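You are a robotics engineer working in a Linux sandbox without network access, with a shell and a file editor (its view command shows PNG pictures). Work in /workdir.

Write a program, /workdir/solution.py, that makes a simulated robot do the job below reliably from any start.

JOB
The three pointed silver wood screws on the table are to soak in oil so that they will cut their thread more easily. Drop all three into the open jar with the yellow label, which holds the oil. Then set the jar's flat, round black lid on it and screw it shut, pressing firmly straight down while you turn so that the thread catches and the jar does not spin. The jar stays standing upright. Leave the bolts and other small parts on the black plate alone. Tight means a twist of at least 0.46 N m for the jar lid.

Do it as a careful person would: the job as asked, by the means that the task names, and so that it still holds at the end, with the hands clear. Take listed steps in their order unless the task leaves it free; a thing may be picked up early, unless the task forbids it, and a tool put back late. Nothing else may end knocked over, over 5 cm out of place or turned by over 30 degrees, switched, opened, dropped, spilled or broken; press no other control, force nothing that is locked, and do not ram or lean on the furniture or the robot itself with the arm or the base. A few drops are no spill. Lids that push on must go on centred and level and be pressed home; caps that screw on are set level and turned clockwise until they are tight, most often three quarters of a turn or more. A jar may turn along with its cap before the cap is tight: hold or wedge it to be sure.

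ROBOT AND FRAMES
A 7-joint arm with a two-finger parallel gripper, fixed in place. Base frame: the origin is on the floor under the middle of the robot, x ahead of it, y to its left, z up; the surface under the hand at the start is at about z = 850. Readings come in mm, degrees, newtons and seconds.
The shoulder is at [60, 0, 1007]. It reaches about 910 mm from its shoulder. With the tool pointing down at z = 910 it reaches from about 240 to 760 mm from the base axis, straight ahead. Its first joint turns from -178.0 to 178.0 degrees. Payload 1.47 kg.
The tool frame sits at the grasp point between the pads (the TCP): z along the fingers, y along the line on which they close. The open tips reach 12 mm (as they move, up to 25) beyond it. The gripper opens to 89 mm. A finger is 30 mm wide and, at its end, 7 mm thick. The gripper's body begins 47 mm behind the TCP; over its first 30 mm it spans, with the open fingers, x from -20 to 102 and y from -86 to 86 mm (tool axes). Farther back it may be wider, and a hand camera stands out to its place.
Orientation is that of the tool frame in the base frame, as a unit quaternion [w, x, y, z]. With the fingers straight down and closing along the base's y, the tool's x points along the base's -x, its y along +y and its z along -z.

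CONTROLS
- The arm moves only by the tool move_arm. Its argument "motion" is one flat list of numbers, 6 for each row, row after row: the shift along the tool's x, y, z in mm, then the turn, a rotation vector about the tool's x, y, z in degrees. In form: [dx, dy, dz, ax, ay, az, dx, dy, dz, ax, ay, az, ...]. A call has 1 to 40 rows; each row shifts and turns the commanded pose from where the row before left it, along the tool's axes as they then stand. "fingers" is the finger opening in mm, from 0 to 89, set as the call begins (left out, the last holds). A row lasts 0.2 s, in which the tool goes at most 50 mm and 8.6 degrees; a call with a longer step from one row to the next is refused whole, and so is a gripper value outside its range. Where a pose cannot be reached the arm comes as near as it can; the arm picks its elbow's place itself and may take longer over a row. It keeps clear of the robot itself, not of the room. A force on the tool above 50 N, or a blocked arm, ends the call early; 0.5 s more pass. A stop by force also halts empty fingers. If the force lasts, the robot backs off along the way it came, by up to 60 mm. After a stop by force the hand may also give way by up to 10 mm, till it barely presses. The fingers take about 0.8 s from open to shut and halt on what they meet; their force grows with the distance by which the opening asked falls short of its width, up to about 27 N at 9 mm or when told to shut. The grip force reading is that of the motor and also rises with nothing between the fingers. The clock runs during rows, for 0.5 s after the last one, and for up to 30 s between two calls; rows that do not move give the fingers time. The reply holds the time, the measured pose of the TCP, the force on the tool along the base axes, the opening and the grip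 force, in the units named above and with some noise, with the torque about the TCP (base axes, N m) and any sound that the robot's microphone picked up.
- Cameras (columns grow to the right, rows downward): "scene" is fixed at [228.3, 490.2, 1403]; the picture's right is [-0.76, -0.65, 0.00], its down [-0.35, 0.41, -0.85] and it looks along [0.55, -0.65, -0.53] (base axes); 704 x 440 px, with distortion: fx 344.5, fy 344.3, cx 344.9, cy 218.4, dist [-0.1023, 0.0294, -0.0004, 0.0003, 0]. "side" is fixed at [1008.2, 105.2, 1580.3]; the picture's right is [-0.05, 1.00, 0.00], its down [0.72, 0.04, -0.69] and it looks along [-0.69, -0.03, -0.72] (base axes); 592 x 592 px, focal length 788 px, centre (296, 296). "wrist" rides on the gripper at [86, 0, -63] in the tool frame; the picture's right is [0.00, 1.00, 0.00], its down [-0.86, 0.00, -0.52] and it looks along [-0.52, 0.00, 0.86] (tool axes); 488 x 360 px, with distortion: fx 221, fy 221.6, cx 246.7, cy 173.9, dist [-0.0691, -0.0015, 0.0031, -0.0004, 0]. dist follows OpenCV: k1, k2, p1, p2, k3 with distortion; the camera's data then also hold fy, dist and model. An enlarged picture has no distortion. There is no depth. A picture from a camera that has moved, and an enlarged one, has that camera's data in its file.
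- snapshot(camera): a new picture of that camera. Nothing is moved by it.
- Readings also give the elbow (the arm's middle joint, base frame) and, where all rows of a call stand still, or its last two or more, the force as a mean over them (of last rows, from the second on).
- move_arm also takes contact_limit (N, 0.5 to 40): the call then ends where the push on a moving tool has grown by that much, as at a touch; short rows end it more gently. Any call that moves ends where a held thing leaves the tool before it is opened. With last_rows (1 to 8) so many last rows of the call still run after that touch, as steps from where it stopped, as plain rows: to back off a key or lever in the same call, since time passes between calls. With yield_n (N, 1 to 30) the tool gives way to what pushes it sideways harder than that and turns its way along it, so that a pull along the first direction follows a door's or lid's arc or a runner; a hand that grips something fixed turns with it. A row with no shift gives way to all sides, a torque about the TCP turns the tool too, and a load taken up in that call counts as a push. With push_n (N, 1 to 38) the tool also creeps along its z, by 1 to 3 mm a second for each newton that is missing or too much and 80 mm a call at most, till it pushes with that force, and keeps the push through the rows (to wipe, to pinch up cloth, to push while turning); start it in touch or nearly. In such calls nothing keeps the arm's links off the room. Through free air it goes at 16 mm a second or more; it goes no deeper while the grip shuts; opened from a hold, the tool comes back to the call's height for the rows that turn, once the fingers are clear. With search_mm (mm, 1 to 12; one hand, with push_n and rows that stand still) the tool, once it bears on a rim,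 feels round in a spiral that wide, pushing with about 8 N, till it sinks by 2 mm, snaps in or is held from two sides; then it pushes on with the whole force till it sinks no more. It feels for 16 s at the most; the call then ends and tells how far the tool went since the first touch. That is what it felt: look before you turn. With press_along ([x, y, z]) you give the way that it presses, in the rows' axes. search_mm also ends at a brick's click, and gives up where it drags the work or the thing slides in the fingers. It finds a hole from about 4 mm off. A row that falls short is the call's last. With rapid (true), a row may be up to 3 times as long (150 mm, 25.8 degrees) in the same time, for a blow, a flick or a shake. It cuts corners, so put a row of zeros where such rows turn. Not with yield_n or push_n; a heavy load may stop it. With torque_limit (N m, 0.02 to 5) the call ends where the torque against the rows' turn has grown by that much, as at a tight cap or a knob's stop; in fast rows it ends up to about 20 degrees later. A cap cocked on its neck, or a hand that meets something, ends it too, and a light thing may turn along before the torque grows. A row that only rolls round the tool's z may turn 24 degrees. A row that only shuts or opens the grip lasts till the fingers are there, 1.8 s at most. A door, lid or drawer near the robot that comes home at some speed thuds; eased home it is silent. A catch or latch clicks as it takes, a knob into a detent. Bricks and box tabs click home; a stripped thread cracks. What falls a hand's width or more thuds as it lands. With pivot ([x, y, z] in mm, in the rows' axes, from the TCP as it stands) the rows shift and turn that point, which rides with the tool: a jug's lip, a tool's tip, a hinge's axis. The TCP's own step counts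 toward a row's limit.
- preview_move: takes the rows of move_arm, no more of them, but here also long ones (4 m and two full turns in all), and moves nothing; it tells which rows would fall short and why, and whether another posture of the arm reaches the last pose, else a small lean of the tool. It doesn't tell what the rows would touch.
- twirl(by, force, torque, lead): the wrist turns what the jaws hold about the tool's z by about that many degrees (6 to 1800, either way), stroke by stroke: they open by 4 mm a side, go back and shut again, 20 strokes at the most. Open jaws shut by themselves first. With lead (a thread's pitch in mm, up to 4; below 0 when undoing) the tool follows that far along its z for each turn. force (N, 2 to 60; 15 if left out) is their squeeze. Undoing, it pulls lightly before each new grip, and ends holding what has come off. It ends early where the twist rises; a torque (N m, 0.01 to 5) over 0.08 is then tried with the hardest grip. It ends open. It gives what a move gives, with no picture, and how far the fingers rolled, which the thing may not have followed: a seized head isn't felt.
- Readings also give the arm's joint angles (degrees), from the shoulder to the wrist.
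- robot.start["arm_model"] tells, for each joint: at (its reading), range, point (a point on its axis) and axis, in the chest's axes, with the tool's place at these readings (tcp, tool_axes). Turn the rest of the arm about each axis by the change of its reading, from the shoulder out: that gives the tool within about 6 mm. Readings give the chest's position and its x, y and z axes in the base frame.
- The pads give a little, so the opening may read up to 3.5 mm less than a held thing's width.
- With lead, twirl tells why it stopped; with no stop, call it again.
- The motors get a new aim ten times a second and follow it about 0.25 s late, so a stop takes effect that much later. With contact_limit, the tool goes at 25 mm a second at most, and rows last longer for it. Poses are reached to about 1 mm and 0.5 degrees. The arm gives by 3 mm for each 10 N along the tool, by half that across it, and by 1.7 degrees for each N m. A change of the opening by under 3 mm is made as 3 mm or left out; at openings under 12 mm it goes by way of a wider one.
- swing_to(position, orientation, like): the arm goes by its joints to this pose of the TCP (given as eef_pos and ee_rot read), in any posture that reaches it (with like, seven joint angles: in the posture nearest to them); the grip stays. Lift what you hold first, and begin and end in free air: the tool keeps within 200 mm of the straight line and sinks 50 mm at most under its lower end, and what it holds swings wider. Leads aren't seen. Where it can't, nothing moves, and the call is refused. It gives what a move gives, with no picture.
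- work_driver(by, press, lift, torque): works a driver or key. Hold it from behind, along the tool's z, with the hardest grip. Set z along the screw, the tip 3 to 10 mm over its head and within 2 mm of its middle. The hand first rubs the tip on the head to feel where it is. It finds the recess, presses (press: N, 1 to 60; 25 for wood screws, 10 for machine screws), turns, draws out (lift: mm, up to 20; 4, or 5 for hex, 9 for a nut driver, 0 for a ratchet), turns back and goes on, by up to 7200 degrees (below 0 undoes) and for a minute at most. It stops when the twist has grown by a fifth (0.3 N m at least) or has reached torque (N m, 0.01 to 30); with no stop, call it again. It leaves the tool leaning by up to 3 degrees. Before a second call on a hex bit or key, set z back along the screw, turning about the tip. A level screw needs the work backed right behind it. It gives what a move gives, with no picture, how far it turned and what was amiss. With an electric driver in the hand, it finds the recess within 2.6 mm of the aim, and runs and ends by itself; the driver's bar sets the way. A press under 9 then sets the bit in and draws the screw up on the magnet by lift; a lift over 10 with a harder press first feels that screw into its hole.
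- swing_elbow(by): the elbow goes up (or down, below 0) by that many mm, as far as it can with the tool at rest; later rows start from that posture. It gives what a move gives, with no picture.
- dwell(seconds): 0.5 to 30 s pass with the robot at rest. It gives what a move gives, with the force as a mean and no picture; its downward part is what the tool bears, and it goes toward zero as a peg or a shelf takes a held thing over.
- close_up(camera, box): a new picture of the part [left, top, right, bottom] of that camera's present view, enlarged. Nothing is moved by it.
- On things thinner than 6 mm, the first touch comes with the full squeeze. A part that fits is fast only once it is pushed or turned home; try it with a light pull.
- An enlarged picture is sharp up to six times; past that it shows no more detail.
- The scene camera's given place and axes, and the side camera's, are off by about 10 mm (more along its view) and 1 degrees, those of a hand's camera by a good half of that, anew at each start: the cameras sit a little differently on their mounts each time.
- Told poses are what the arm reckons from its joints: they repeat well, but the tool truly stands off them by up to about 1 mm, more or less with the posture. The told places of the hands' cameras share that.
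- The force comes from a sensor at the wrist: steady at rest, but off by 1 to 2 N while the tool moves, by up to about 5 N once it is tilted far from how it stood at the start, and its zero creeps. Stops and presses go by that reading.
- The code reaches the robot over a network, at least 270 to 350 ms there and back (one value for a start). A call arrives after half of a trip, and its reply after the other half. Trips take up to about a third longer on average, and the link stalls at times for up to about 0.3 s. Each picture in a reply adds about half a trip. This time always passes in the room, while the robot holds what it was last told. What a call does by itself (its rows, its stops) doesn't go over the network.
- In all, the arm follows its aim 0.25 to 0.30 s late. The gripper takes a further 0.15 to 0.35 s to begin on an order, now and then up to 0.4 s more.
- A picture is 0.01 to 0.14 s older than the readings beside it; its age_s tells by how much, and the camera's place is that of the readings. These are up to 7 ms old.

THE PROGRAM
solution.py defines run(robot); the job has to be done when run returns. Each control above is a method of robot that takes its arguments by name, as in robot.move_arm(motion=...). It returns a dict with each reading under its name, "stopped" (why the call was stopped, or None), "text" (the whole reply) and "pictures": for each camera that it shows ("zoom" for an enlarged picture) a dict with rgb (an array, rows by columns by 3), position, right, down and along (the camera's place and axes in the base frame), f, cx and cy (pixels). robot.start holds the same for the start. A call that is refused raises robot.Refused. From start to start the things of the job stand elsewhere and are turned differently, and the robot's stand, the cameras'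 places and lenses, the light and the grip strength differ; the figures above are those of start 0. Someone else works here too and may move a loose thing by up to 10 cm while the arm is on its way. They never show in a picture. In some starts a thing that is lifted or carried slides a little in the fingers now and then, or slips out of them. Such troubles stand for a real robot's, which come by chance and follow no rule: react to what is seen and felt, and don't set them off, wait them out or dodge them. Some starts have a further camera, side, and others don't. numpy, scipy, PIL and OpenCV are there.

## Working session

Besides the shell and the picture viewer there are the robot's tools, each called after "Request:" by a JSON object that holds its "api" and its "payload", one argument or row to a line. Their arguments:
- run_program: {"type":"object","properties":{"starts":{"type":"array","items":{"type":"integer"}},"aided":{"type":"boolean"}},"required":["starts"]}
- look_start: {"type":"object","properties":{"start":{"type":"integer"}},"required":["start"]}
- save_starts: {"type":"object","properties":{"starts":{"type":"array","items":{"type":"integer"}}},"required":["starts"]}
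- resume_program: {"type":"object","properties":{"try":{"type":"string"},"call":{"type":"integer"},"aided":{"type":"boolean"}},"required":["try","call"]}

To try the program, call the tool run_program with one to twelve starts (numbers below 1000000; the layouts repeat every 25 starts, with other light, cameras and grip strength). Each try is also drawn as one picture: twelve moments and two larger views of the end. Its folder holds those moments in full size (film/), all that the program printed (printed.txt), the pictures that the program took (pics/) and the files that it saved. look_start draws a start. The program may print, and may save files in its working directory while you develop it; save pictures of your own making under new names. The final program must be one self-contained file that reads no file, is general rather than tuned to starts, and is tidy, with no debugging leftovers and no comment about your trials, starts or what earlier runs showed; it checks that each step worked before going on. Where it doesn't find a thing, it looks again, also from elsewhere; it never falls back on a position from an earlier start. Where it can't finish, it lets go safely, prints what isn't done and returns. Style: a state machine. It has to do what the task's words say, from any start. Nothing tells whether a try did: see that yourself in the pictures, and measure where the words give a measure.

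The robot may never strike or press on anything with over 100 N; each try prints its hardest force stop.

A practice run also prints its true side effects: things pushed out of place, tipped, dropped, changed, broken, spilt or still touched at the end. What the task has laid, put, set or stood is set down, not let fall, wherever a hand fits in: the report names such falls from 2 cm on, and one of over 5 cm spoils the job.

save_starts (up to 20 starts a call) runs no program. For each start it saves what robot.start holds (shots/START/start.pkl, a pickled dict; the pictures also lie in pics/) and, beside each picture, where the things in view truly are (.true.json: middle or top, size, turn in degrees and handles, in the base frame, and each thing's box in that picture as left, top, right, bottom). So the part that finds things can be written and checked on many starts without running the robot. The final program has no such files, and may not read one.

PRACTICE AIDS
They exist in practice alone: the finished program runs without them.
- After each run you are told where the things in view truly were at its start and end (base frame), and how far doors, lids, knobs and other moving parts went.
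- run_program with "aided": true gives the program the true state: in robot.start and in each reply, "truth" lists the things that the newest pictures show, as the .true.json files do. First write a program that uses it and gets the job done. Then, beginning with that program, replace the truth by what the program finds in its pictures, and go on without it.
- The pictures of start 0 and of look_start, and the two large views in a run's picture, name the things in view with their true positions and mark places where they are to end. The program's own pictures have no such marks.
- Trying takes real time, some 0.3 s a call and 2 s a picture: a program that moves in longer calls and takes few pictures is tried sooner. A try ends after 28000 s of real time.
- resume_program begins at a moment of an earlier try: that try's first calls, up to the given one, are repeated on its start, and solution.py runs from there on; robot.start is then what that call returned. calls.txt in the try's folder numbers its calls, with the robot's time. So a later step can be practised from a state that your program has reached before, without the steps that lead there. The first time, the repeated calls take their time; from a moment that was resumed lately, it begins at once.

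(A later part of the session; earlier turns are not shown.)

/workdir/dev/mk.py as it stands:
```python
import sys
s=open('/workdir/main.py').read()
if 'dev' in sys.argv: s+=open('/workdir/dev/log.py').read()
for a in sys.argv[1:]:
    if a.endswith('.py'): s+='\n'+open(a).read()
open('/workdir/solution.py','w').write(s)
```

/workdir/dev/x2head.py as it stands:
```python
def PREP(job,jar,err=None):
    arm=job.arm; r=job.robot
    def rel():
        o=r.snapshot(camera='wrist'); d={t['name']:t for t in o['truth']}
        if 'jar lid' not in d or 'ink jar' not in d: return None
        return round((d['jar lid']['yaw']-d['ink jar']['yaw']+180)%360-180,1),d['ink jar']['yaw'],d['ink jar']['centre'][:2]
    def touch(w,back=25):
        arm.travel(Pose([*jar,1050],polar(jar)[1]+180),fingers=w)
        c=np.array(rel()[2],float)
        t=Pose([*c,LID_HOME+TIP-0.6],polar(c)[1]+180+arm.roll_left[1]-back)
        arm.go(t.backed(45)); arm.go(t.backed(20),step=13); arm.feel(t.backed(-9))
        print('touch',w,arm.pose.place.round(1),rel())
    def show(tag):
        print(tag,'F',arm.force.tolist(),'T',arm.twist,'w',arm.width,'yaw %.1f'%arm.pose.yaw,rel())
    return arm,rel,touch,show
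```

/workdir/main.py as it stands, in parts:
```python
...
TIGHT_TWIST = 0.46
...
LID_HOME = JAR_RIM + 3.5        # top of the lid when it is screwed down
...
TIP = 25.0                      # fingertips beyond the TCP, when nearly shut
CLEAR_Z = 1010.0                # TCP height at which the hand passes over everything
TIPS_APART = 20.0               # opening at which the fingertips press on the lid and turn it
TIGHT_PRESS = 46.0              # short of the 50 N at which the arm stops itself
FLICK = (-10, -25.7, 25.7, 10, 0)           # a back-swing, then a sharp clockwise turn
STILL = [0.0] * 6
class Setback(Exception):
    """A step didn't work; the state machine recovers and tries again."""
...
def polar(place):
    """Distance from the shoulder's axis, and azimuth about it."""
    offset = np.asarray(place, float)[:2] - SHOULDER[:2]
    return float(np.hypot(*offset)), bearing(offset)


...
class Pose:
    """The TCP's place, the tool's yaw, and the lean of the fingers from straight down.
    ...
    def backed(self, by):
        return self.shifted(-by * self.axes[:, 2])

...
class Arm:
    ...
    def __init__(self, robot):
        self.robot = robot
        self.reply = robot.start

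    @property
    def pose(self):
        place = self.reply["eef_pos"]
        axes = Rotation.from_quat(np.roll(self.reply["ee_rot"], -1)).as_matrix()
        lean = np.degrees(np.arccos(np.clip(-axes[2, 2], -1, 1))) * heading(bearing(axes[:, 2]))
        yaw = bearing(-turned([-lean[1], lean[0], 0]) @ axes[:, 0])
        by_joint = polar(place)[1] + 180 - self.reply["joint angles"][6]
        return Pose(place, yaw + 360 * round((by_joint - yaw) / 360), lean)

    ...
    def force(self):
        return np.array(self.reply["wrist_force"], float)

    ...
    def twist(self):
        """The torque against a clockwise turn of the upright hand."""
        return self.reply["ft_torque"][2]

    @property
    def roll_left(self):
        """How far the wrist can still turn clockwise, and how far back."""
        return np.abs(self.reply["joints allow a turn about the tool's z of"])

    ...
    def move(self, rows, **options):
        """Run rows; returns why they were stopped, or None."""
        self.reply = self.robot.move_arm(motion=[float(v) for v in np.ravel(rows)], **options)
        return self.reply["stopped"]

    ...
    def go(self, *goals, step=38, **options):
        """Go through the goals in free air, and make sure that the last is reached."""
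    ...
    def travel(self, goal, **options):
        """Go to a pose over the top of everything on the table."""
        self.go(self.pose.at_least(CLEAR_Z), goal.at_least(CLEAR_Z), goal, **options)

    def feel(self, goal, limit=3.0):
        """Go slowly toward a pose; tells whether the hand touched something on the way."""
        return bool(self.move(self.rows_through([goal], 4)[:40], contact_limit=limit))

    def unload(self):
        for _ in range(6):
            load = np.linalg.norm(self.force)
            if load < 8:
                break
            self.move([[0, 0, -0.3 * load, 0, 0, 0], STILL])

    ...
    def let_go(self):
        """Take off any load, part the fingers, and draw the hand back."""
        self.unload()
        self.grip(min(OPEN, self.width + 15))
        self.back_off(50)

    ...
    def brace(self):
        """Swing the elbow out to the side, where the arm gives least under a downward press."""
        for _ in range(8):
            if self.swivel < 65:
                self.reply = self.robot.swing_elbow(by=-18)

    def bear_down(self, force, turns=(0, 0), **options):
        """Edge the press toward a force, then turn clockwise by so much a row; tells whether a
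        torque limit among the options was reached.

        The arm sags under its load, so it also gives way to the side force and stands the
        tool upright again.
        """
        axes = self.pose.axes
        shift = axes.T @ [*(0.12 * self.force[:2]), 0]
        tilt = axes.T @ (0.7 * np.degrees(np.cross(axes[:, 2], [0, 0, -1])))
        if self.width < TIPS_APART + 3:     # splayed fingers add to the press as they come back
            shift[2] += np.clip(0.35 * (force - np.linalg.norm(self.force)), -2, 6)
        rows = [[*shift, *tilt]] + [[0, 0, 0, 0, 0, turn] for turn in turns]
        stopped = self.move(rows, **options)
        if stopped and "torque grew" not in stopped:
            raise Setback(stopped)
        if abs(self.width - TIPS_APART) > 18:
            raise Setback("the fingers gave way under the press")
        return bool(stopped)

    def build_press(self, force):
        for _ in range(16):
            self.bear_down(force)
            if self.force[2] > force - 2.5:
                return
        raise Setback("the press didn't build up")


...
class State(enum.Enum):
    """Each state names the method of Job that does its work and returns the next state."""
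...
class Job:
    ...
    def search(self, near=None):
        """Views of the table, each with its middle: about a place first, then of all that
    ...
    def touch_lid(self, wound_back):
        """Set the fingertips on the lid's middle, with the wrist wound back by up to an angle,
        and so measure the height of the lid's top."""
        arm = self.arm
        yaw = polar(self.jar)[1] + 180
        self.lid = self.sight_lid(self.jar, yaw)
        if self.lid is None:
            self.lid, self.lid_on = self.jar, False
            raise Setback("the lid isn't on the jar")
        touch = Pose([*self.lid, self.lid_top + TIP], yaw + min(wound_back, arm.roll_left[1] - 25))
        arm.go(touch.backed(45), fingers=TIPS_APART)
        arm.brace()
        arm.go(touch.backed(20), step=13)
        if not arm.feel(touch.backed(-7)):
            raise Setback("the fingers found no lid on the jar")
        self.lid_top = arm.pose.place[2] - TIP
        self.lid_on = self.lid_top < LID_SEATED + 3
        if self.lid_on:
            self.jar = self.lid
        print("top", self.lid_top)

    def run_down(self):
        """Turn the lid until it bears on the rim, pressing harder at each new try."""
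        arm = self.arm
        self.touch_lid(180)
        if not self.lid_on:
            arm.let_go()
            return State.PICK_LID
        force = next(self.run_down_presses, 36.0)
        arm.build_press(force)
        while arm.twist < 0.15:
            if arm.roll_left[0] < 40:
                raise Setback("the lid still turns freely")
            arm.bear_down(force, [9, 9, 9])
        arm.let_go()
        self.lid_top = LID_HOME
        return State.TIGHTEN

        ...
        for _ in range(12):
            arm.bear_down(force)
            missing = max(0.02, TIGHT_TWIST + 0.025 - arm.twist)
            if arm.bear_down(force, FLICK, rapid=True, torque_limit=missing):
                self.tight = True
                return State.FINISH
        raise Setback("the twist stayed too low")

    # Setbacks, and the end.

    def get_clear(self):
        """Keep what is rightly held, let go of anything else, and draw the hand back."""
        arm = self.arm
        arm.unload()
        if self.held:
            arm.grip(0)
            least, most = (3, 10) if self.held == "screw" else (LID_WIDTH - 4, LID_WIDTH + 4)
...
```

Request:
{"api": "resume_program", "payload": {
  "try": "047_start3",
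  "call": 148,
  "aided": true
}}

```text
start 3: the program ran to its end; ended at 452 s after 109 calls; force stops 0; side effects: none; picture: runs/053_start3/film.png
truly, at the start (base frame, mm): wood screw middle [344.0, 98.0, 854.0], turned -152.0 degrees; ink jar middle [620.0, 179.0, 895.0], turned 118.0 degrees; wood screw middle [715.0, 152.0, 854.0], turned -89.0 degrees; wood screw middle [486.0, 90.0, 854.0], turned -162.0 degrees; jar lid middle [403.0, 163.0, 857.0], turned -45.0 degrees
truly, at the end (base frame, mm): ink jar middle [622.0, 175.0, 895.0], turned 103.0 degrees; jar lid middle [622.0, 175.0, 936.0], turned 37.0 degrees; cloth tape roll middle [792.0, 205.0, 874.0], turned -45.0 degrees; cardboard spacer middle [762.0, 72.0, 852.0], turned -37.0 degrees; short tape strip middle [513.0, 330.0, 855.0], its own corners [[468.0, 363.0, 851.0], [541.0, 283.0, 866.0], [559.0, 298.0, 863.0], [485.0, 379.0, 852.0]], 100% lying open; short tape strip middle [543.0, 360.0, 852.0], its own corners [[491.0, 382.0, 852.0], [580.0, 319.0, 860.0], [594.0, 338.0, 857.0], [505.0, 402.0, 852.0]], 100% lying open; cardboard spacer middle [723.0, -15.0, 852.0], turned -51.0 degrees; cardboard spacer middle [804.0, 34.0, 852.0], turned -20.0 degrees; release paper middle [460.0, 368.0, 859.0], its own corners [[289.0, 411.0, 863.0], [513.0, 208.0, 893.0], [631.0, 326.0, 862.0], [407.0, 530.0, 887.0]], 100% lying open; long tape strip middle [426.0, 335.0, 857.0], its own corners [[308.0, 412.0, 860.0], [511.0, 227.0, 883.0], [544.0, 260.0, 874.0], [341.0, 447.0, 864.0]], 100% lying open; ink spatula middle [626.0, 456.0, 857.0], turned 127.0 degrees; cardboard spacer middle [766.0, -51.0, 852.0], turned -33.0 degrees; short tape strip middle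 [415.0, 422.0, 854.0], its own corners [[365.0, 446.0, 861.0], [451.0, 379.0, 852.0], [466.0, 398.0, 851.0], [380.0, 464.0, 865.0]], 100% lying open; short tape strip middle [445.0, 452.0, 856.0], its own corners [[399.0, 482.0, 868.0], [473.0, 404.0, 851.0], [491.0, 420.0, 851.0], [417.0, 498.0, 871.0]], 100% lying open; battery charger middle [959.0, 255.0, 879.0], turned -59.0 degrees
 88.8 yaw 212.9 (-65.0, 70.0, [625.0, 174.0])
flick F [-1.8, 0.1, 46.8] T 0.31 w 88.8 yaw 212.8 (-65.0, 70.0, [625.0, 174.0])
flick F [-1.5, 0.1, 45.4] T 0.24 w 88.8 yaw 212.9 (-65.0, 70.0, [625.0, 174.0])
flick F [-0.9, 0.5, 45.4] T 0.33 w 88.8 yaw 212.8 (-65.0, 70.0, [624.0, 174.0])
flick F [-1.6, 0.5, 46.3] T 0.33 w 88.8 yaw 212.8 (-65.0, 70.0, [624.0, 173.0])
flick F [-0.1, 1.0, 45.2] T 0.26 w 88.8 yaw 212.8 (-65.0, 70.0, [624.0, 174.0])
flick F [-0.7, 0.7, 46.4] T 0.26 w 88.8 yaw 212.8 (-66.0, 71.0, [625.0, 174.0])
flick F [-1.8, 0.1, 46.9] T 0.24 w 88.8 yaw 212.7 (-66.0, 71.0, [624.0, 174.0])
flick F [-0.1, 0.7, 45.5] T 0.27 w 88.8 yaw 212.7 (-66.0, 71.0, [624.0, 174.0])
flick F [-0.5, 0.7, 46.8] T 0.27 w 88.8 yaw 212.7 (-66.0, 71.0, [624.0, 174.0])
flick F [-0.3, 0.1, 45.5] T 0.28 w 88.8 yaw 212.8 (-66.0, 71.0, [624.0, 174.0])
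flick F [-0.2, -0.2, 45.4] T 0.22 w 88.8 yaw 212.8 (-66.0, 71.0, [624.0, 174.0])
flick F [0.1, 1.5, 46.7] T 0.24 w 88.8 yaw 213.0 (-66.0, 71.0, [625.0, 175.0])
flick F [-2.8, 0.6, 46.0] T 0.3 w 88.8 yaw 212.7 (-66.0, 71.0, [624.0, 175.0])
flick F [-2.4, 1.4, 45.9] T 0.23 w 88.8 yaw 212.7 (-66.0, 71.0, [624.0, 175.0])
flick F [-0.6, 0.5, 45.5] T 0.34 w 88.8 yaw 212.7 (-66.0, 71.0, [623.0, 175.0])
flick F [-1.5, 0.5, 47.5] T 0.27 w 88.8 yaw 212.9 (-66.0, 72.0, [624.0, 175.0])
flick F [-3.4, 0.8, 45.7] T 0.26 w 88.8 yaw 212.7 (-66.0, 72.0, [623.0, 175.0])
flick F [-3.1, -0.6, 45.2] T 0.28 w 88.8 yaw 212.8 (-66.0, 72.0, [623.0, 174.0])
flick F [-0.8, 0.5, 45.3] T 0.3 w 88.8 yaw 212.7 (-66.0, 72.0, [622.0, 175.0])
flick F [0.5, 0.8, 47.0] T 0.32 w 88.8 yaw 212.8 (-66.0, 72.0, [623.0, 175.0])
flick F [-0.2, 0.0, 45.6] T 0.28 w 88.8 yaw 212.8 (-66.0, 72.0, [622.0, 175.0])
flick F [-1.1, 0.7, 45.8] T 0.27 w 88.8 yaw 212.8 (-66.0, 72.0, [622.0, 175.0])
flick F [-2.5, 0.5, 46.1] T 0.22 w 88.8 yaw 212.6 (-66.0, 72.0, [622.0, 176.0])
0.7 0.09 None (-66.0, 72.0, [622.0, 176.0])
0.7 0.12 None (-66.0, 72.0, [622.0, 176.0])
0.65 0.13 None (-67.0, 73.0, [622.0, 176.0])
0.65 0.13 None (-67.0, 73.0, [622.0, 176.0])
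0.6 0.15 None (-67.0, 73.0, [622.0, 176.0])
0.6 0.11 None (-66.0, 73.0, [622.0, 176.0])
0.55 0.15 None (-66.0, 73.0, [622.0, 176.0])
0.55 0.14 None (-66.0, 73.0, [622.0, 176.0])
0.5 0.14 None (-66.0, 73.0, [621.0, 176.0])
0.5 0.14 None (-66.0, 73.0, [621.0, 177.0])
0.47 0.14 stopped in row 3: the torque grew by the amount as (-66.0, 103.0, [622.0, 175.0])
end F [-0.4, -0.3, 1.1] T -0.02 w 88.8 yaw 257.0 (-66.0, 103.0, [622.0, 175.0])
```

```bash
cd /workdir && cat > dev/x3.py <<'EOF'
def SETUP(job):
    global TIPS_APART
    TIPS_APART=89
    arm,rel,touch,show=PREP(job,np.array([620.,179.]))
    jar=np.array([620.,179.])
    def R(t): return [[0,0,0,0,0,a] for a in t]
    arm.travel(Pose([*jar,1050],polar(jar)[1]+180),fingers=89)
    big=25.7
    for a in (71,48,36,30):
        try:
            t0=arm.reply['time']; s=arm.move(R([a,-a]),rapid=True); print('ok',a,s,arm.reply['time']-t0); big=a; break
        except job.robot.Refused as e: print(a,e)
    c=np.array(rel()[2],float); print(rel())
    t=Pose([*c,LID_HOME],polar(c)[1]+180+min(40,arm.roll_left[1]-85))
    arm.go(t.backed(45)); arm.brace(); arm.go(t.backed(25),step=13)
    print(arm.feel(t.backed(-55)), arm.pose.place, arm.force, arm.width)
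    F=46
    arm.build_press(F); show('press')
    arm.bear_down(F,[-10]*7); show('back')
    arm.bear_down(F); arm.bear_down(F); show('hold')
    n=int(np.ceil(100/big))
    arm.move(R([big]*n+[0]),rapid=True); show('runin')
    for k in range(4):
        arm.bear_down(F); show('hold')
    for k in range(6):
        arm.bear_down(F,[-big,big,0],rapid=True); show('flick')
    arm.unload(); arm.go(arm.pose.backed(90),step=10); show('end')
EOF
python3 dev/mk.py dev dev/x2head.py dev/x3.py
```

```text
(no output)
```

Request:
{"api": "resume_program", "payload": {
  "try": "047_start3",
  "call": 148,
  "aided": true
}}

```text
start 3: the program ran to its end; ended at 372 s after 58 calls; force stops 0; side effects: none; picture: runs/054_start3/film.png
truly, at the start (base frame, mm): wood screw middle [344.0, 98.0, 854.0], turned -152.0 degrees; ink jar middle [620.0, 179.0, 895.0], turned 118.0 degrees; wood screw middle [715.0, 152.0, 854.0], turned -89.0 degrees; wood screw middle [486.0, 90.0, 854.0], turned -162.0 degrees; jar lid middle [403.0, 163.0, 857.0], turned -45.0 degrees
truly, at the end (base frame, mm): ink jar middle [618.0, 175.0, 895.0], turned 81.0 degrees; jar lid middle [618.0, 175.0, 936.0], turned 16.0 degrees; cloth tape roll middle [792.0, 205.0, 874.0], turned -45.0 degrees; cardboard spacer middle [762.0, 72.0, 852.0], turned -37.0 degrees; short tape strip middle [513.0, 330.0, 855.0], its own corners [[468.0, 363.0, 851.0], [541.0, 283.0, 866.0], [559.0, 298.0, 863.0], [485.0, 379.0, 852.0]], 100% lying open; short tape strip middle [543.0, 360.0, 852.0], its own corners [[491.0, 382.0, 852.0], [580.0, 319.0, 860.0], [594.0, 338.0, 857.0], [505.0, 402.0, 852.0]], 100% lying open; cardboard spacer middle [723.0, -15.0, 852.0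], turned -51.0 degrees; cardboard spacer middle [804.0, 34.0, 852.0], turned -20.0 degrees; release paper middle [460.0, 368.0, 859.0], its own corners [[289.0, 411.0, 863.0], [513.0, 208.0, 893.0], [631.0, 326.0, 862.0], [407.0, 530.0, 887.0]], 100% lying open; long tape strip middle [426.0, 335.0, 857.0], its own corners [[308.0, 412.0, 860.0], [511.0, 227.0, 883.0], [544.0, 260.0, 874.0], [341.0, 447.0, 864.0]], 100% lying open; ink spatula middle [626.0, 456.0, 857.0], turned 127.0 degrees; cardboard spacer middle [766.0, -51.0, 852.0], turned -33.0 degrees; short tape strip middle [415.0, 422.0, 854.0], its own corners [[365.0, 446.0, 861.0], [451.0, 379.0, 852.0], [466.0, 398.0, 851.0], [380.0, 464.0, 865.0]], 100% lying open; short tape strip middle [445.0, 452.0, 856.0], its own corners [[399.0, 482.0, 868.0], [473.0, 404.0, 851.0], [491.0, 420.0, 851.0], [417.0, 498.0, 871.0]], 100% lying open; battery charger middle [959.0, 255.0, 879.0], turned -59.0 degrees
71 row 1 steps farther than a row can; nothing moved
48 row 1 steps farther than a row can; nothing moved
36 row 1 steps farther than a row can; nothing moved
30 row 1 steps farther than a row can; nothing moved
(-59.0, 108.0, [622.0, 174.0])
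True [621.9 174.7 897.3] [-0.4 -0.5  1.5] 88.8
press F [-4.2, 1.4, 44.2] T -0.02 w 88.8 yaw 237.2 (-59.0, 108.0, [623.0, 174.0])
back F [-7.1, 0.9, 46.3] T -0.14 w 88.8 yaw 307.0 (9.0, 109.0, [623.0, 174.0])
hold F [-3.2, -0.1, 44.9] T 0.0 w 88.8 yaw 307.2 (10.0, 109.0, [623.0, 174.0])
runin F [-0.1, 0.7, 42.7] T 0.19 w 88.8 yaw 204.8 (-64.0, 80.0, [622.0, 174.0])
hold F [-1.8, 0.6, 44.6] T 0.09 w 88.8 yaw 204.6 (-64.0, 80.0, [622.0, 174.0])
hold F [-2.6, 0.6, 46.3] T 0.05 w 88.8 yaw 204.5 (-64.0, 80.0, [622.0, 174.0])
hold F [-0.3, 0.1, 45.8] T 0.03 w 88.8 yaw 204.5 (-64.0, 80.0, [622.0, 174.0])
hold F [-0.4, 0.2, 45.9] T 0.01 w 88.8 yaw 204.4 (-63.0, 79.0, [622.0, 174.0])
flick F [-1.1, 0.2, 45.7] T 0.19 w 88.8 yaw 204.7 (-64.0, 80.0, [622.0, 174.0])
flick F [-0.8, 0.5, 45.5] T 0.27 w 88.8 yaw 205.0 (-65.0, 81.0, [621.0, 174.0])
flick F [1.3, 0.9, 45.5] T 0.21 w 88.8 yaw 205.0 (-65.0, 81.0, [622.0, 174.0])
flick F [-1.0, 0.5, 45.6] T 0.2 w 88.8 yaw 205.0 (-65.0, 81.0, [622.0, 174.0])
flick F [-0.3, 0.3, 45.5] T 0.23 w 88.8 yaw 205.0 (-65.0, 82.0, [622.0, 174.0])
flick F [0.1, 0.4, 45.5] T 0.21 w 88.8 yaw 205.0 (-65.0, 82.0, [621.0, 174.0])
end F [-0.8, -0.7, 0.9] T -0.02 w 88.8 yaw 204.4 (-65.0, 81.0, [618.0, 175.0])
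```

```bash
cd /workdir && cat > dev/x3.py <<'EOF'
def SETUP(job):
    global TIPS_APART
    TIPS_APART=89
    arm,rel,touch,show=PREP(job,np.array([620.,179.]))
    jar=np.array([620.,179.])
    def R(t): return [[0,0,0,0,0,a] for a in t]
    arm.travel(Pose([*jar,1050],polar(jar)[1]+180),fingers=89)
    c=np.array(rel()[2],float)
    t=Pose([*c,LID_HOME],polar(c)[1]+180+min(40,arm.roll_left[1]-85))
    arm.go(t.backed(45)); arm.brace(); arm.go(t.backed(25),step=13)
    arm.feel(t.backed(-55))
    arm.build_press(36); arm.bear_down(36,[-10]*6); 
    for F in (46,30,16):
        for _ in range(5): arm.bear_down(F)
        a=[];b=[]
        for _ in range(5):
            arm.bear_down(F,[4,4,4]); a.append(arm.twist)
            arm.bear_down(F,[-4,-4,-4]); b.append(arm.twist)
        print(F,arm.force,a,b,'%.3f %.3f'%(np.mean(a),np.mean(b)),rel())
    F=47.8
    arm.build_press(46); arm.bear_down(46,[8]*6); arm.bear_down(F); arm.bear_down(F)
    def series(tag,rows,n,**k):
        out=[]
        for _ in range(n):
            arm.bear_down(F,[0,0])
            s=arm.move(R(rows),**k); r=rel(); out.append((r[0],arm.twist,float(np.linalg.norm(arm.force))))
            if s: print(s); break
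        o=np.array(out)
        print(tag,'rel %.2f'%o[n//2:,0].mean(),'F %.1f %.1f-%.1f'%(o[:,2].mean(),o[:,2].min(),o[:,2].max()),o[:,0].astype(int).tolist(),o[:,1].tolist(),r[2])
    series('slow',[2.1]*3,8)
    series('back12',[-12,12.3],10)
    series('rapid',[-25.7,25.7,0.3],10,rapid=True)
    series('multi',[-25.7,25.7]*4+[0.3],10,rapid=True)
    arm.unload(); arm.go(arm.pose.backed(90),step=10); show('end')
EOF
python3 dev/mk.py dev dev/x2head.py dev/x3.py
```

```text
(no output)
```

Request:
{"api": "resume_program", "payload": {
  "try": "047_start3",
  "call": 148,
  "aided": true
}}

```text
start 3: the program ran to its end; ended at 548 s after 179 calls; force stops 1, the hardest at 51 N; side effects: none; picture: runs/055_start3/film.png
truly, at the start (base frame, mm): wood screw middle [344.0, 98.0, 854.0], turned -152.0 degrees; ink jar middle [620.0, 179.0, 895.0], turned 118.0 degrees; wood screw middle [715.0, 152.0, 854.0], turned -89.0 degrees; wood screw middle [486.0, 90.0, 854.0], turned -162.0 degrees; jar lid middle [403.0, 163.0, 857.0], turned -45.0 degrees
truly, at the end (base frame, mm): ink jar middle [621.0, 173.0, 895.0], turned 82.0 degrees; jar lid middle [621.0, 173.0, 936.0], turned 16.0 degrees; cloth tape roll middle [792.0, 205.0, 874.0], turned -45.0 degrees; cardboard spacer middle [762.0, 72.0, 852.0], turned -37.0 degrees; short tape strip middle [513.0, 330.0, 855.0], its own corners [[468.0, 363.0, 851.0], [541.0, 283.0, 866.0], [559.0, 298.0, 863.0], [485.0, 379.0, 852.0]], 100% lying open; short tape strip middle [543.0, 360.0, 852.0], its own corners [[491.0, 382.0, 852.0], [580.0, 319.0, 860.0], [594.0, 338.0, 857.0], [505.0, 402.0, 852.0]], 100% lying open; cardboard spacer middle [723.0, -15.0, 852.0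], turned -51.0 degrees; cardboard spacer middle [804.0, 34.0, 852.0], turned -20.0 degrees; release paper middle [460.0, 368.0, 859.0], its own corners [[289.0, 411.0, 863.0], [513.0, 208.0, 893.0], [631.0, 326.0, 862.0], [407.0, 530.0, 887.0]], 100% lying open; long tape strip middle [426.0, 335.0, 857.0], its own corners [[308.0, 412.0, 860.0], [511.0, 227.0, 883.0], [544.0, 260.0, 874.0], [341.0, 447.0, 864.0]], 100% lying open; cardboard spacer middle [766.0, -51.0, 852.0], turned -33.0 degrees; ink spatula middle [626.0, 456.0, 857.0], turned 127.0 degrees; short tape strip middle [415.0, 422.0, 854.0], its own corners [[365.0, 446.0, 861.0], [451.0, 379.0, 852.0], [466.0, 398.0, 851.0], [380.0, 464.0, 865.0]], 100% lying open; short tape strip middle [445.0, 452.0, 856.0], its own corners [[399.0, 482.0, 868.0], [473.0, 404.0, 851.0], [491.0, 420.0, 851.0], [417.0, 498.0, 871.0]], 100% lying open; battery charger middle [959.0, 255.0, 879.0], turned -59.0 degrees
46 [-0.3 -0.2 46.7] [0.05, 0.05, 0.06, 0.07, 0.05] [-0.13, -0.12, -0.14, -0.11, -0.12] 0.056 -0.124 (-28.0, 136.0, [624.0, 172.0])
30 [-0.1 -0.5 30.3] [0.05, 0.06, 0.05, 0.05, 0.06] [-0.12, -0.12, -0.11, -0.12, -0.09] 0.054 -0.112 (-29.0, 137.0, [624.0, 172.0])
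16 [-0.8  0.  16.9] [0.06, 0.05, 0.04, 0.05, 0.05] [-0.09, -0.1, -0.03, -0.07, -0.08] 0.050 -0.074 (-30.0, 138.0, [623.0, 172.0])
slow rel -65.25 F 47.6 46.6-48.6 [-65, -66, -66, -66, -65, -66, -65, -65] [0.39, 0.36, 0.35, 0.37, 0.38, 0.33, 0.43, 0.4] [623.0, 172.0]
back12 rel -65.80 F 47.8 46.7-48.4 [-66, -65, -65, -66, -66, -66, -65, -66, -66, -66] [0.22, 0.27, 0.22, 0.22, 0.35, 0.44, 0.23, 0.22, 0.45, 0.2] [623.0, 172.0]
rapid rel -66.60 F 47.9 46.3-48.9 [-66, -66, -67, -67, -67, -66, -66, -67, -67, -67] [0.33, 0.26, 0.23, 0.16, 0.29, 0.21, 0.24, 0.32, 0.23, 0.31] [621.0, 174.0]
stopped in row 6: the force on the tool passed its limit at 51 N (the readings are from after the stop); the commanded pose is now the measured one
multi rel -66.00 F 40.2 3.4-49.0 [-66, -66, -67, -67, -66, -66] [0.26, 0.32, 0.33, 0.27, 0.32, 0.0] [621.0, 173.0]
end F [-0.4, -0.5, 0.9] T -0.02 w 88.8 yaw 198.8 (-66.0, 82.0, [621.0, 173.0])
```

```bash
cd /workdir && cat > dev/x4.py <<'EOF'
PLAN=[(10,45,FLICK),(14,45,FLICK),(17,45,FLICK),(14,45,(-12,23.7,-11)),(20,45,(-12,23.7,-11))]
def SETUP(job):
    global TIPS_APART
    tr={t['name']:t for t in job.robot.snapshot(camera='wrist')['truth']}
    jar=np.array(tr['ink jar']['centre'][:2],float)
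    arm,rel,touch,show=PREP(job,jar)
    def R(t): return [[0,0,0,0,0,a] for a in t]
    def fix(F,rows=()):
        axes=arm.pose.axes
        shift=axes.T@[*(0.12*arm.force[:2]),0]; tilt=axes.T@(0.7*np.degrees(np.cross(axes[:,2],[0,0,-1])))
        if arm.width<26: shift[2]+=np.clip(0.35*(F-np.linalg.norm(arm.force)),-2,6)
        return chk(arm.move([[*shift,*tilt],STILL,STILL]))
    def chk(s):
        if s: raise Setback(s[:60])
        if arm.width>38: raise Setback('splay')
    for w,F,rows in PLAN:
        out=[]; rr=[]
        try:
            arm.travel(Pose([*jar,1050],polar(jar)[1]+180),fingers=w)
            r0=rel(); jar=np.array(r0[2],float)
            t=Pose([*jar,LID_HOME+TIP],polar(jar)[1]+180+min(60,arm.roll_left[1]-45))
            arm.go(t.backed(45)); arm.brace(); arm.go(t.backed(20),step=13); arm.feel(t.backed(-9))
            for _ in range(16):
                fix(F); out.append('b%.0f/%.0f'%(arm.force[2],arm.width))
                if arm.force[2]>F-2: break
            chk(arm.move(R([5,5,5])))
            for _ in range(14):
                fix(F); chk(arm.move(R(rows),rapid=max(rows)>24)); out.append('%.0f/%.0f'%(arm.force[2],arm.width)); rr.append(int(rel()[0]))
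            for lim in (.58,.55,.52,.49,.46,.43):
                fix(F); out.append('L%.2f'%lim); chk(arm.move(R(rows),rapid=max(rows)>24,torque_limit=lim-arm.twist))
        except Setback as e: out.append(str(e))
        print(w,F,rows,r0[0],' '.join(out),rr)
        arm.let_go()
EOF
python3 dev/mk.py dev dev/x2head.py dev/x4.py
```

```text
(no output)
```

Request:
{"api": "resume_program", "payload": {
  "try": "051_start8",
  "call": 154,
  "aided": true
}}

```text
start 8: the program ran to its end; ended at 775 s after 331 calls; force stops 0; side effects: none; picture: runs/056_start8/film.png
truly, at the start (base frame, mm): wood screw middle [442.0, -51.0, 854.0], turned 69.0 degrees; ink jar middle [627.0, 90.0, 895.0], turned 68.0 degrees; wood screw middle [719.0, -189.0, 854.0], turned -45.0 degrees; wood screw middle [489.0, -255.0, 854.0], turned -125.0 degrees; jar lid middle [438.0, 57.0, 857.0], turned -45.0 degrees; long tape strip middle [462.0, 229.0, 857.0], its own corners [[343.0, 306.0, 860.0], [546.0, 121.0, 883.0], [580.0, 154.0, 874.0], [376.0, 341.0, 864.0]], 100% lying open
truly, at the end (base frame, mm): wood screw middle [638.0, 107.0, 857.0], turned 6.0 degrees; ink jar middle [634.0, 101.0, 895.0], turned 14.0 degrees; wood screw middle [632.0, 116.0, 857.0], turned 13.0 degrees; wood screw middle [658.0, 95.0, 860.0], turned -99.0 degrees; jar lid middle [634.0, 101.0, 936.0], turned 5.0 degrees; short tape strip middle [549.0, 224.0, 855.0], its own corners [[503.0, 257.0, 851.0], [576.0, 177.0, 866.0], [594.0, 192.0, 863.0], [521.0, 273.0, 852.0]], 100% lying open; short tape strip middle [578.0, 254.0, 852.0], its own corners [[527.0, 276.0, 852.0], [616.0, 213.0, 860.0], [630.0, 232.0, 857.0], [541.0, 296.0, 852.0]],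 100% lying open; cloth tape roll middle [827.0, 99.0, 874.0], turned -45.0 degrees; release paper middle [495.0, 262.0, 859.0], its own corners [[324.0, 305.0, 863.0], [548.0, 102.0, 893.0], [666.0, 220.0, 862.0], [442.0, 424.0, 887.0]], 100% lying open; long tape strip middle [462.0, 229.0, 857.0], its own corners [[343.0, 306.0, 860.0], [546.0, 121.0, 883.0], [580.0, 154.0, 874.0], [376.0, 341.0, 864.0]], 100% lying open; cardboard spacer middle [798.0, -34.0, 852.0], turned -37.0 degrees; ink spatula middle [661.0, 350.0, 857.0], turned 127.0 degrees; cardboard spacer middle [758.0, -121.0, 852.0], turned -51.0 degrees; cardboard spacer middle [839.0, -72.0, 852.0], turned -20.0 degrees; short tape strip middle [451.0, 316.0, 854.0], its own corners [[400.0, 340.0, 861.0], [486.0, 273.0, 852.0], [501.0, 292.0, 851.0], [415.0, 358.0, 865.0]], 100% lying open; short tape strip middle [480.0, 345.0, 856.0], its own corners [[435.0, 376.0, 868.0], [509.0, 298.0, 851.0], [526.0, 314.0, 851.0], [453.0, 392.0, 871.0]], 100% lying open
10 45 (-10, -25.7, 25.7, 10, 0) -1.0 b9/10 b18/10 b25/10 b34/11 b40/11 b41/11 b44/11 43/11 44/11 44/11 45/12 46/12 44/11 46/12 44/12 45/12 46/12 44/12 46/12 45/12 44/12 L0.58 stopped in row 3: the torque grew by the amount asked; the c [-6, -7, -7, -8, -8, -8, -8, -7, -9, -9, -9, -8, -9, -9]
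14 45 (-10, -25.7, 25.7, 10, 0) -8.0 b9/14 b18/14 b25/14 b34/15 b40/16 b41/16 b43/16 44/16 45/16 45/16 45/16 45/16 45/16 45/16 44/16 45/16 44/16 44/16 44/17 46/17 45/17 L0.58 L0.55 L0.52 stopped in row 3: the torque grew by the amount asked; the c [-9, -9, -9, -9, -9, -9, -10, -9, -9, -9, -9, -10, -9, -9]
17 45 (-10, -25.7, 25.7, 10, 0) -10.0 b9/17 b18/17 b25/18 b34/18 b40/19 b41/19 b42/19 b44/20 44/20 45/20 44/20 44/20 46/20 44/20 46/20 44/20 46/20 44/20 44/20 46/20 44/20 45/20 L0.58 L0.55 stopped in row 3: the torque grew by the amount asked; the c [-9, -10, -10, -10, -9, -10, -10, -10, -10, -10, -10, -9, -10, -10]
14 45 (-12, 23.7, -11) -9.0 b9/14 b17/14 b25/14 b34/15 b40/16 b41/16 b44/16 44/16 44/16 44/16 46/16 44/16 46/16 44/16 46/16 44/16 46/16 46/16 44/16 45/16 44/16 L0.58 L0.55 L0.52 L0.49 L0.46 L0.43 [-9, -9, -10, -10, -10, -9, -10, -10, -9, -9, -10, -9, -9, -10]
20 45 (-12, 23.7, -11) -10.0 b9/20 b18/20 b25/21 b34/22 b40/22 b41/23 b44/19 43/21 43/25 44/17 43/22 45/24 45/25 44/28 46/23 46/22 44/26 44/25 44/26 45/26 44/26 L0.58 L0.55 L0.52 L0.49 L0.46 stopped in row 2: the torque grew by the amount asked; the c [-10, -9, -10, -10, -10, -10, -10, -9, -10, -10, -10, -10, -10, -10]
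```

```bash
cd /workdir && cat runs/056_start8/printed.txt
```

```text
10 45 (-10, -25.7, 25.7, 10, 0) -1.0 b9/10 b18/10 b25/10 b34/11 b40/11 b41/11 b44/11 43/11 44/11 44/11 45/12 46/12 44/11 46/12 44/12 45/12 46/12 44/12 46/12 45/12 44/12 L0.58 stopped in row 3: the torque grew by the amount asked; the c [-6, -7, -7, -8, -8, -8, -8, -7, -9, -9, -9, -8, -9, -9]
14 45 (-10, -25.7, 25.7, 10, 0) -8.0 b9/14 b18/14 b25/14 b34/15 b40/16 b41/16 b43/16 44/16 45/16 45/16 45/16 45/16 45/16 45/16 44/16 45/16 44/16 44/16 44/17 46/17 45/17 L0.58 L0.55 L0.52 stopped in row 3: the torque grew by the amount asked; the c [-9, -9, -9, -9, -9, -9, -10, -9, -9, -9, -9, -10, -9, -9]
17 45 (-10, -25.7, 25.7, 10, 0) -10.0 b9/17 b18/17 b25/18 b34/18 b40/19 b41/19 b42/19 b44/20 44/20 45/20 44/20 44/20 46/20 44/20 46/20 44/20 46/20 44/20 44/20 46/20 44/20 45/20 L0.58 L0.55 stopped in row 3: the torque grew by the amount asked; the c [-9, -10, -10, -10, -9, -10, -10, -10, -10, -10, -10, -9, -10, -10]
14 45 (-12, 23.7, -11) -9.0 b9/14 b17/14 b25/14 b34/15 b40/16 b41/16 b44/16 44/16 44/16 44/16 46/16 44/16 46/16 44/16 46/16 44/16 46/16 46/16 44/16 45/16 44/16 L0.58 L0.55 L0.52 L0.49 L0.46 L0.43 [-9, -9, -10, -10, -10, -9, -10, -10, -9, -9, -10, -9, -9, -10]
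20 45 (-12, 23.7, -11) -10.0 b9/20 b18/20 b25/21 b34/22 b40/22 b41/23 b44/19 43/21 43/25 44/17 43/22 45/24 45/25 44/28 46/23 46/22 44/26 44/25 44/26 45/26 44/26 L0.58 L0.55 L0.52 L0.49 L0.46 stopped in row 2: the torque grew by the amount asked; the c [-10, -9, -10, -10, -10, -10, -10, -9, -10, -10, -10, -10, -10, -10]
```

```bash
cd /workdir && python3 - <<'EOF'
s=open('main.py').read()
def rep(a,b):
    global s
    assert s.count(a)==1,(a,s.count(a)); s=s.replace(a,b)
rep("TIPS_APART = 20.0 ","TIPS_APART = 14.0 ")
rep("TIGHT_PRESS = 46.0 ","TIGHT_PRESS = 46.5 ")
rep("""        self.reply = robot.start

""","""        self.reply = robot.start
        self.twist_zero = 0.0

""")
rep("""        return self.reply["ft_torque"][2]
""","""        return self.reply["ft_torque"][2] - self.twist_zero
""")
a=s.index("    def bear_down("); b=s.index("    def build_press(")
s=s[:a]+'''    def press_rows(self, rows, **options):
        """Run rows with the fingertips pressed down; tells whether a torque limit was reached."""
        stopped = self.move(rows, **options)
        if stopped and "torque grew" not in stopped:
            raise Setback(stopped)
        if abs(self.width - TIPS_APART) > 18:
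            raise Setback("the fingers gave way under the press")
        return bool(stopped)

    def bear_down(self, force):
        """Edge the press toward a force. The arm sags under its load, so it also gives way to
        the side force and stands the tool upright again."""
        axes = self.pose.axes
        shift = axes.T @ [*(0.12 * self.force[:2]), 0]
        tilt = axes.T @ (0.7 * np.degrees(np.cross(axes[:, 2], [0, 0, -1])))
        if self.width < TIPS_APART + 8:     # splayed fingers add to the press as they come back
            shift[2] += np.clip(0.35 * (force - np.linalg.norm(self.force)), -2, 6)
        self.press_rows([[*shift, *tilt], STILL, STILL])

    def roll(self, turns, **options):
        """Turn the pressing hand clockwise, by so much a row."""
        return self.press_rows([[0, 0, 0, 0, 0, turn] for turn in turns], **options)

'''+s[b:]
rep("""        arm.go(touch.backed(20), step=13)
""","""        arm.go(touch.backed(20), step=13)
        arm.twist_zero += arm.twist
""")
a=s.index("        force = next(self.run_down_presses"); b=s.index("    # Setbacks, and the end.")
s=s[:a]+'''        self.turn_until(0.15, next(self.run_down_presses, 36.0), [9, 9, 9])
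        arm.let_go()
        self.lid_top = LID_HOME
        return State.TIGHTEN

    def turn_until(self, twist, force, turns):
        arm = self.arm
        arm.build_press(force)
        while arm.twist < twist:
            if arm.roll_left[0] < 40:
                raise Setback("the lid still turns freely")
            arm.bear_down(force)
            arm.roll(turns)

    def tighten(self):
        """The table's friction under a firm press holds the jar for most of the twist. The rest
        comes in flicks, against which the jar's own inertia holds it too."""
        arm = self.arm
        self.touch_lid(60)
        self.turn_until(0.25, TIGHT_PRESS, [5, 5, 5])
        for _ in range(20):
            arm.bear_down(TIGHT_PRESS)
            arm.roll(FLICK, rapid=True)
        for _ in range(12):
            arm.bear_down(TIGHT_PRESS)
            missing = max(0.02, TIGHT_TWIST + 0.025 - arm.twist)
            if arm.roll(FLICK, rapid=True, torque_limit=missing):
                self.tight = True
                return State.FINISH
        raise Setback("the twist stayed too low")

'''+s[b:]
open('main.py','w').write(s)
EOF
cp main.py dev/main_v6.py
cat > dev/tl.py <<'EOF'
import sys,re,glob
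for d in sorted(glob.glob(f'/workdir/runs/{sys.argv[1]}_*')):
    print('==',d[-12:]); line=[]
    for l in open(d+'/log.txt'):
        if 'touch_lid/sight_lid/zoom' in l:
            j=re.search(r'jar \[[^]]*\] y(-?\d+)',l); k=re.search(r'lid \[[^]]*\] y(-?\d+)',l)
            if line: print('   ',' '.join(line)); line=[]
            print(l.split()[0],l.split()[1].split('/')[0],'rel',(int(k[1])-int(j[1])+180)%360-180 if j and k else None)
        elif 'press_rows/move' in l:
            F=eval(re.search(r'F (\[[^]]*\])',l)[1]); T=eval(re.search(r'T (\[[^]]*\])',l)[1]); w=float(re.search(r' w ([\d.]+)',l)[1]); J=eval(re.search(r'J (\[[^]]*\])',l)[1])
            tag='b' if 'build' in l else 'V' if 'torque_limit' in l else 's' if "rapid" in l else 't' if '/roll/' in l else 'h'
            if tag=='h' and 'stopped in' not in l: continue
            if l.split()[1].startswith('tighten') or len(sys.argv)>2: line.append('%s%.0f%s%s%s'%(tag,F[2],'/%.2f'%T[2] if tag=='t' else '','/w%.0f'%w if abs(w-15)>2.5 else '','!' if 'stopped in' in l else ''))
    print('   ',' '.join(line))
EOF
python3 dev/mk.py dev; python3 -c "import ast;ast.parse(open('solution.py').read())"
```

```text
(no output)
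```

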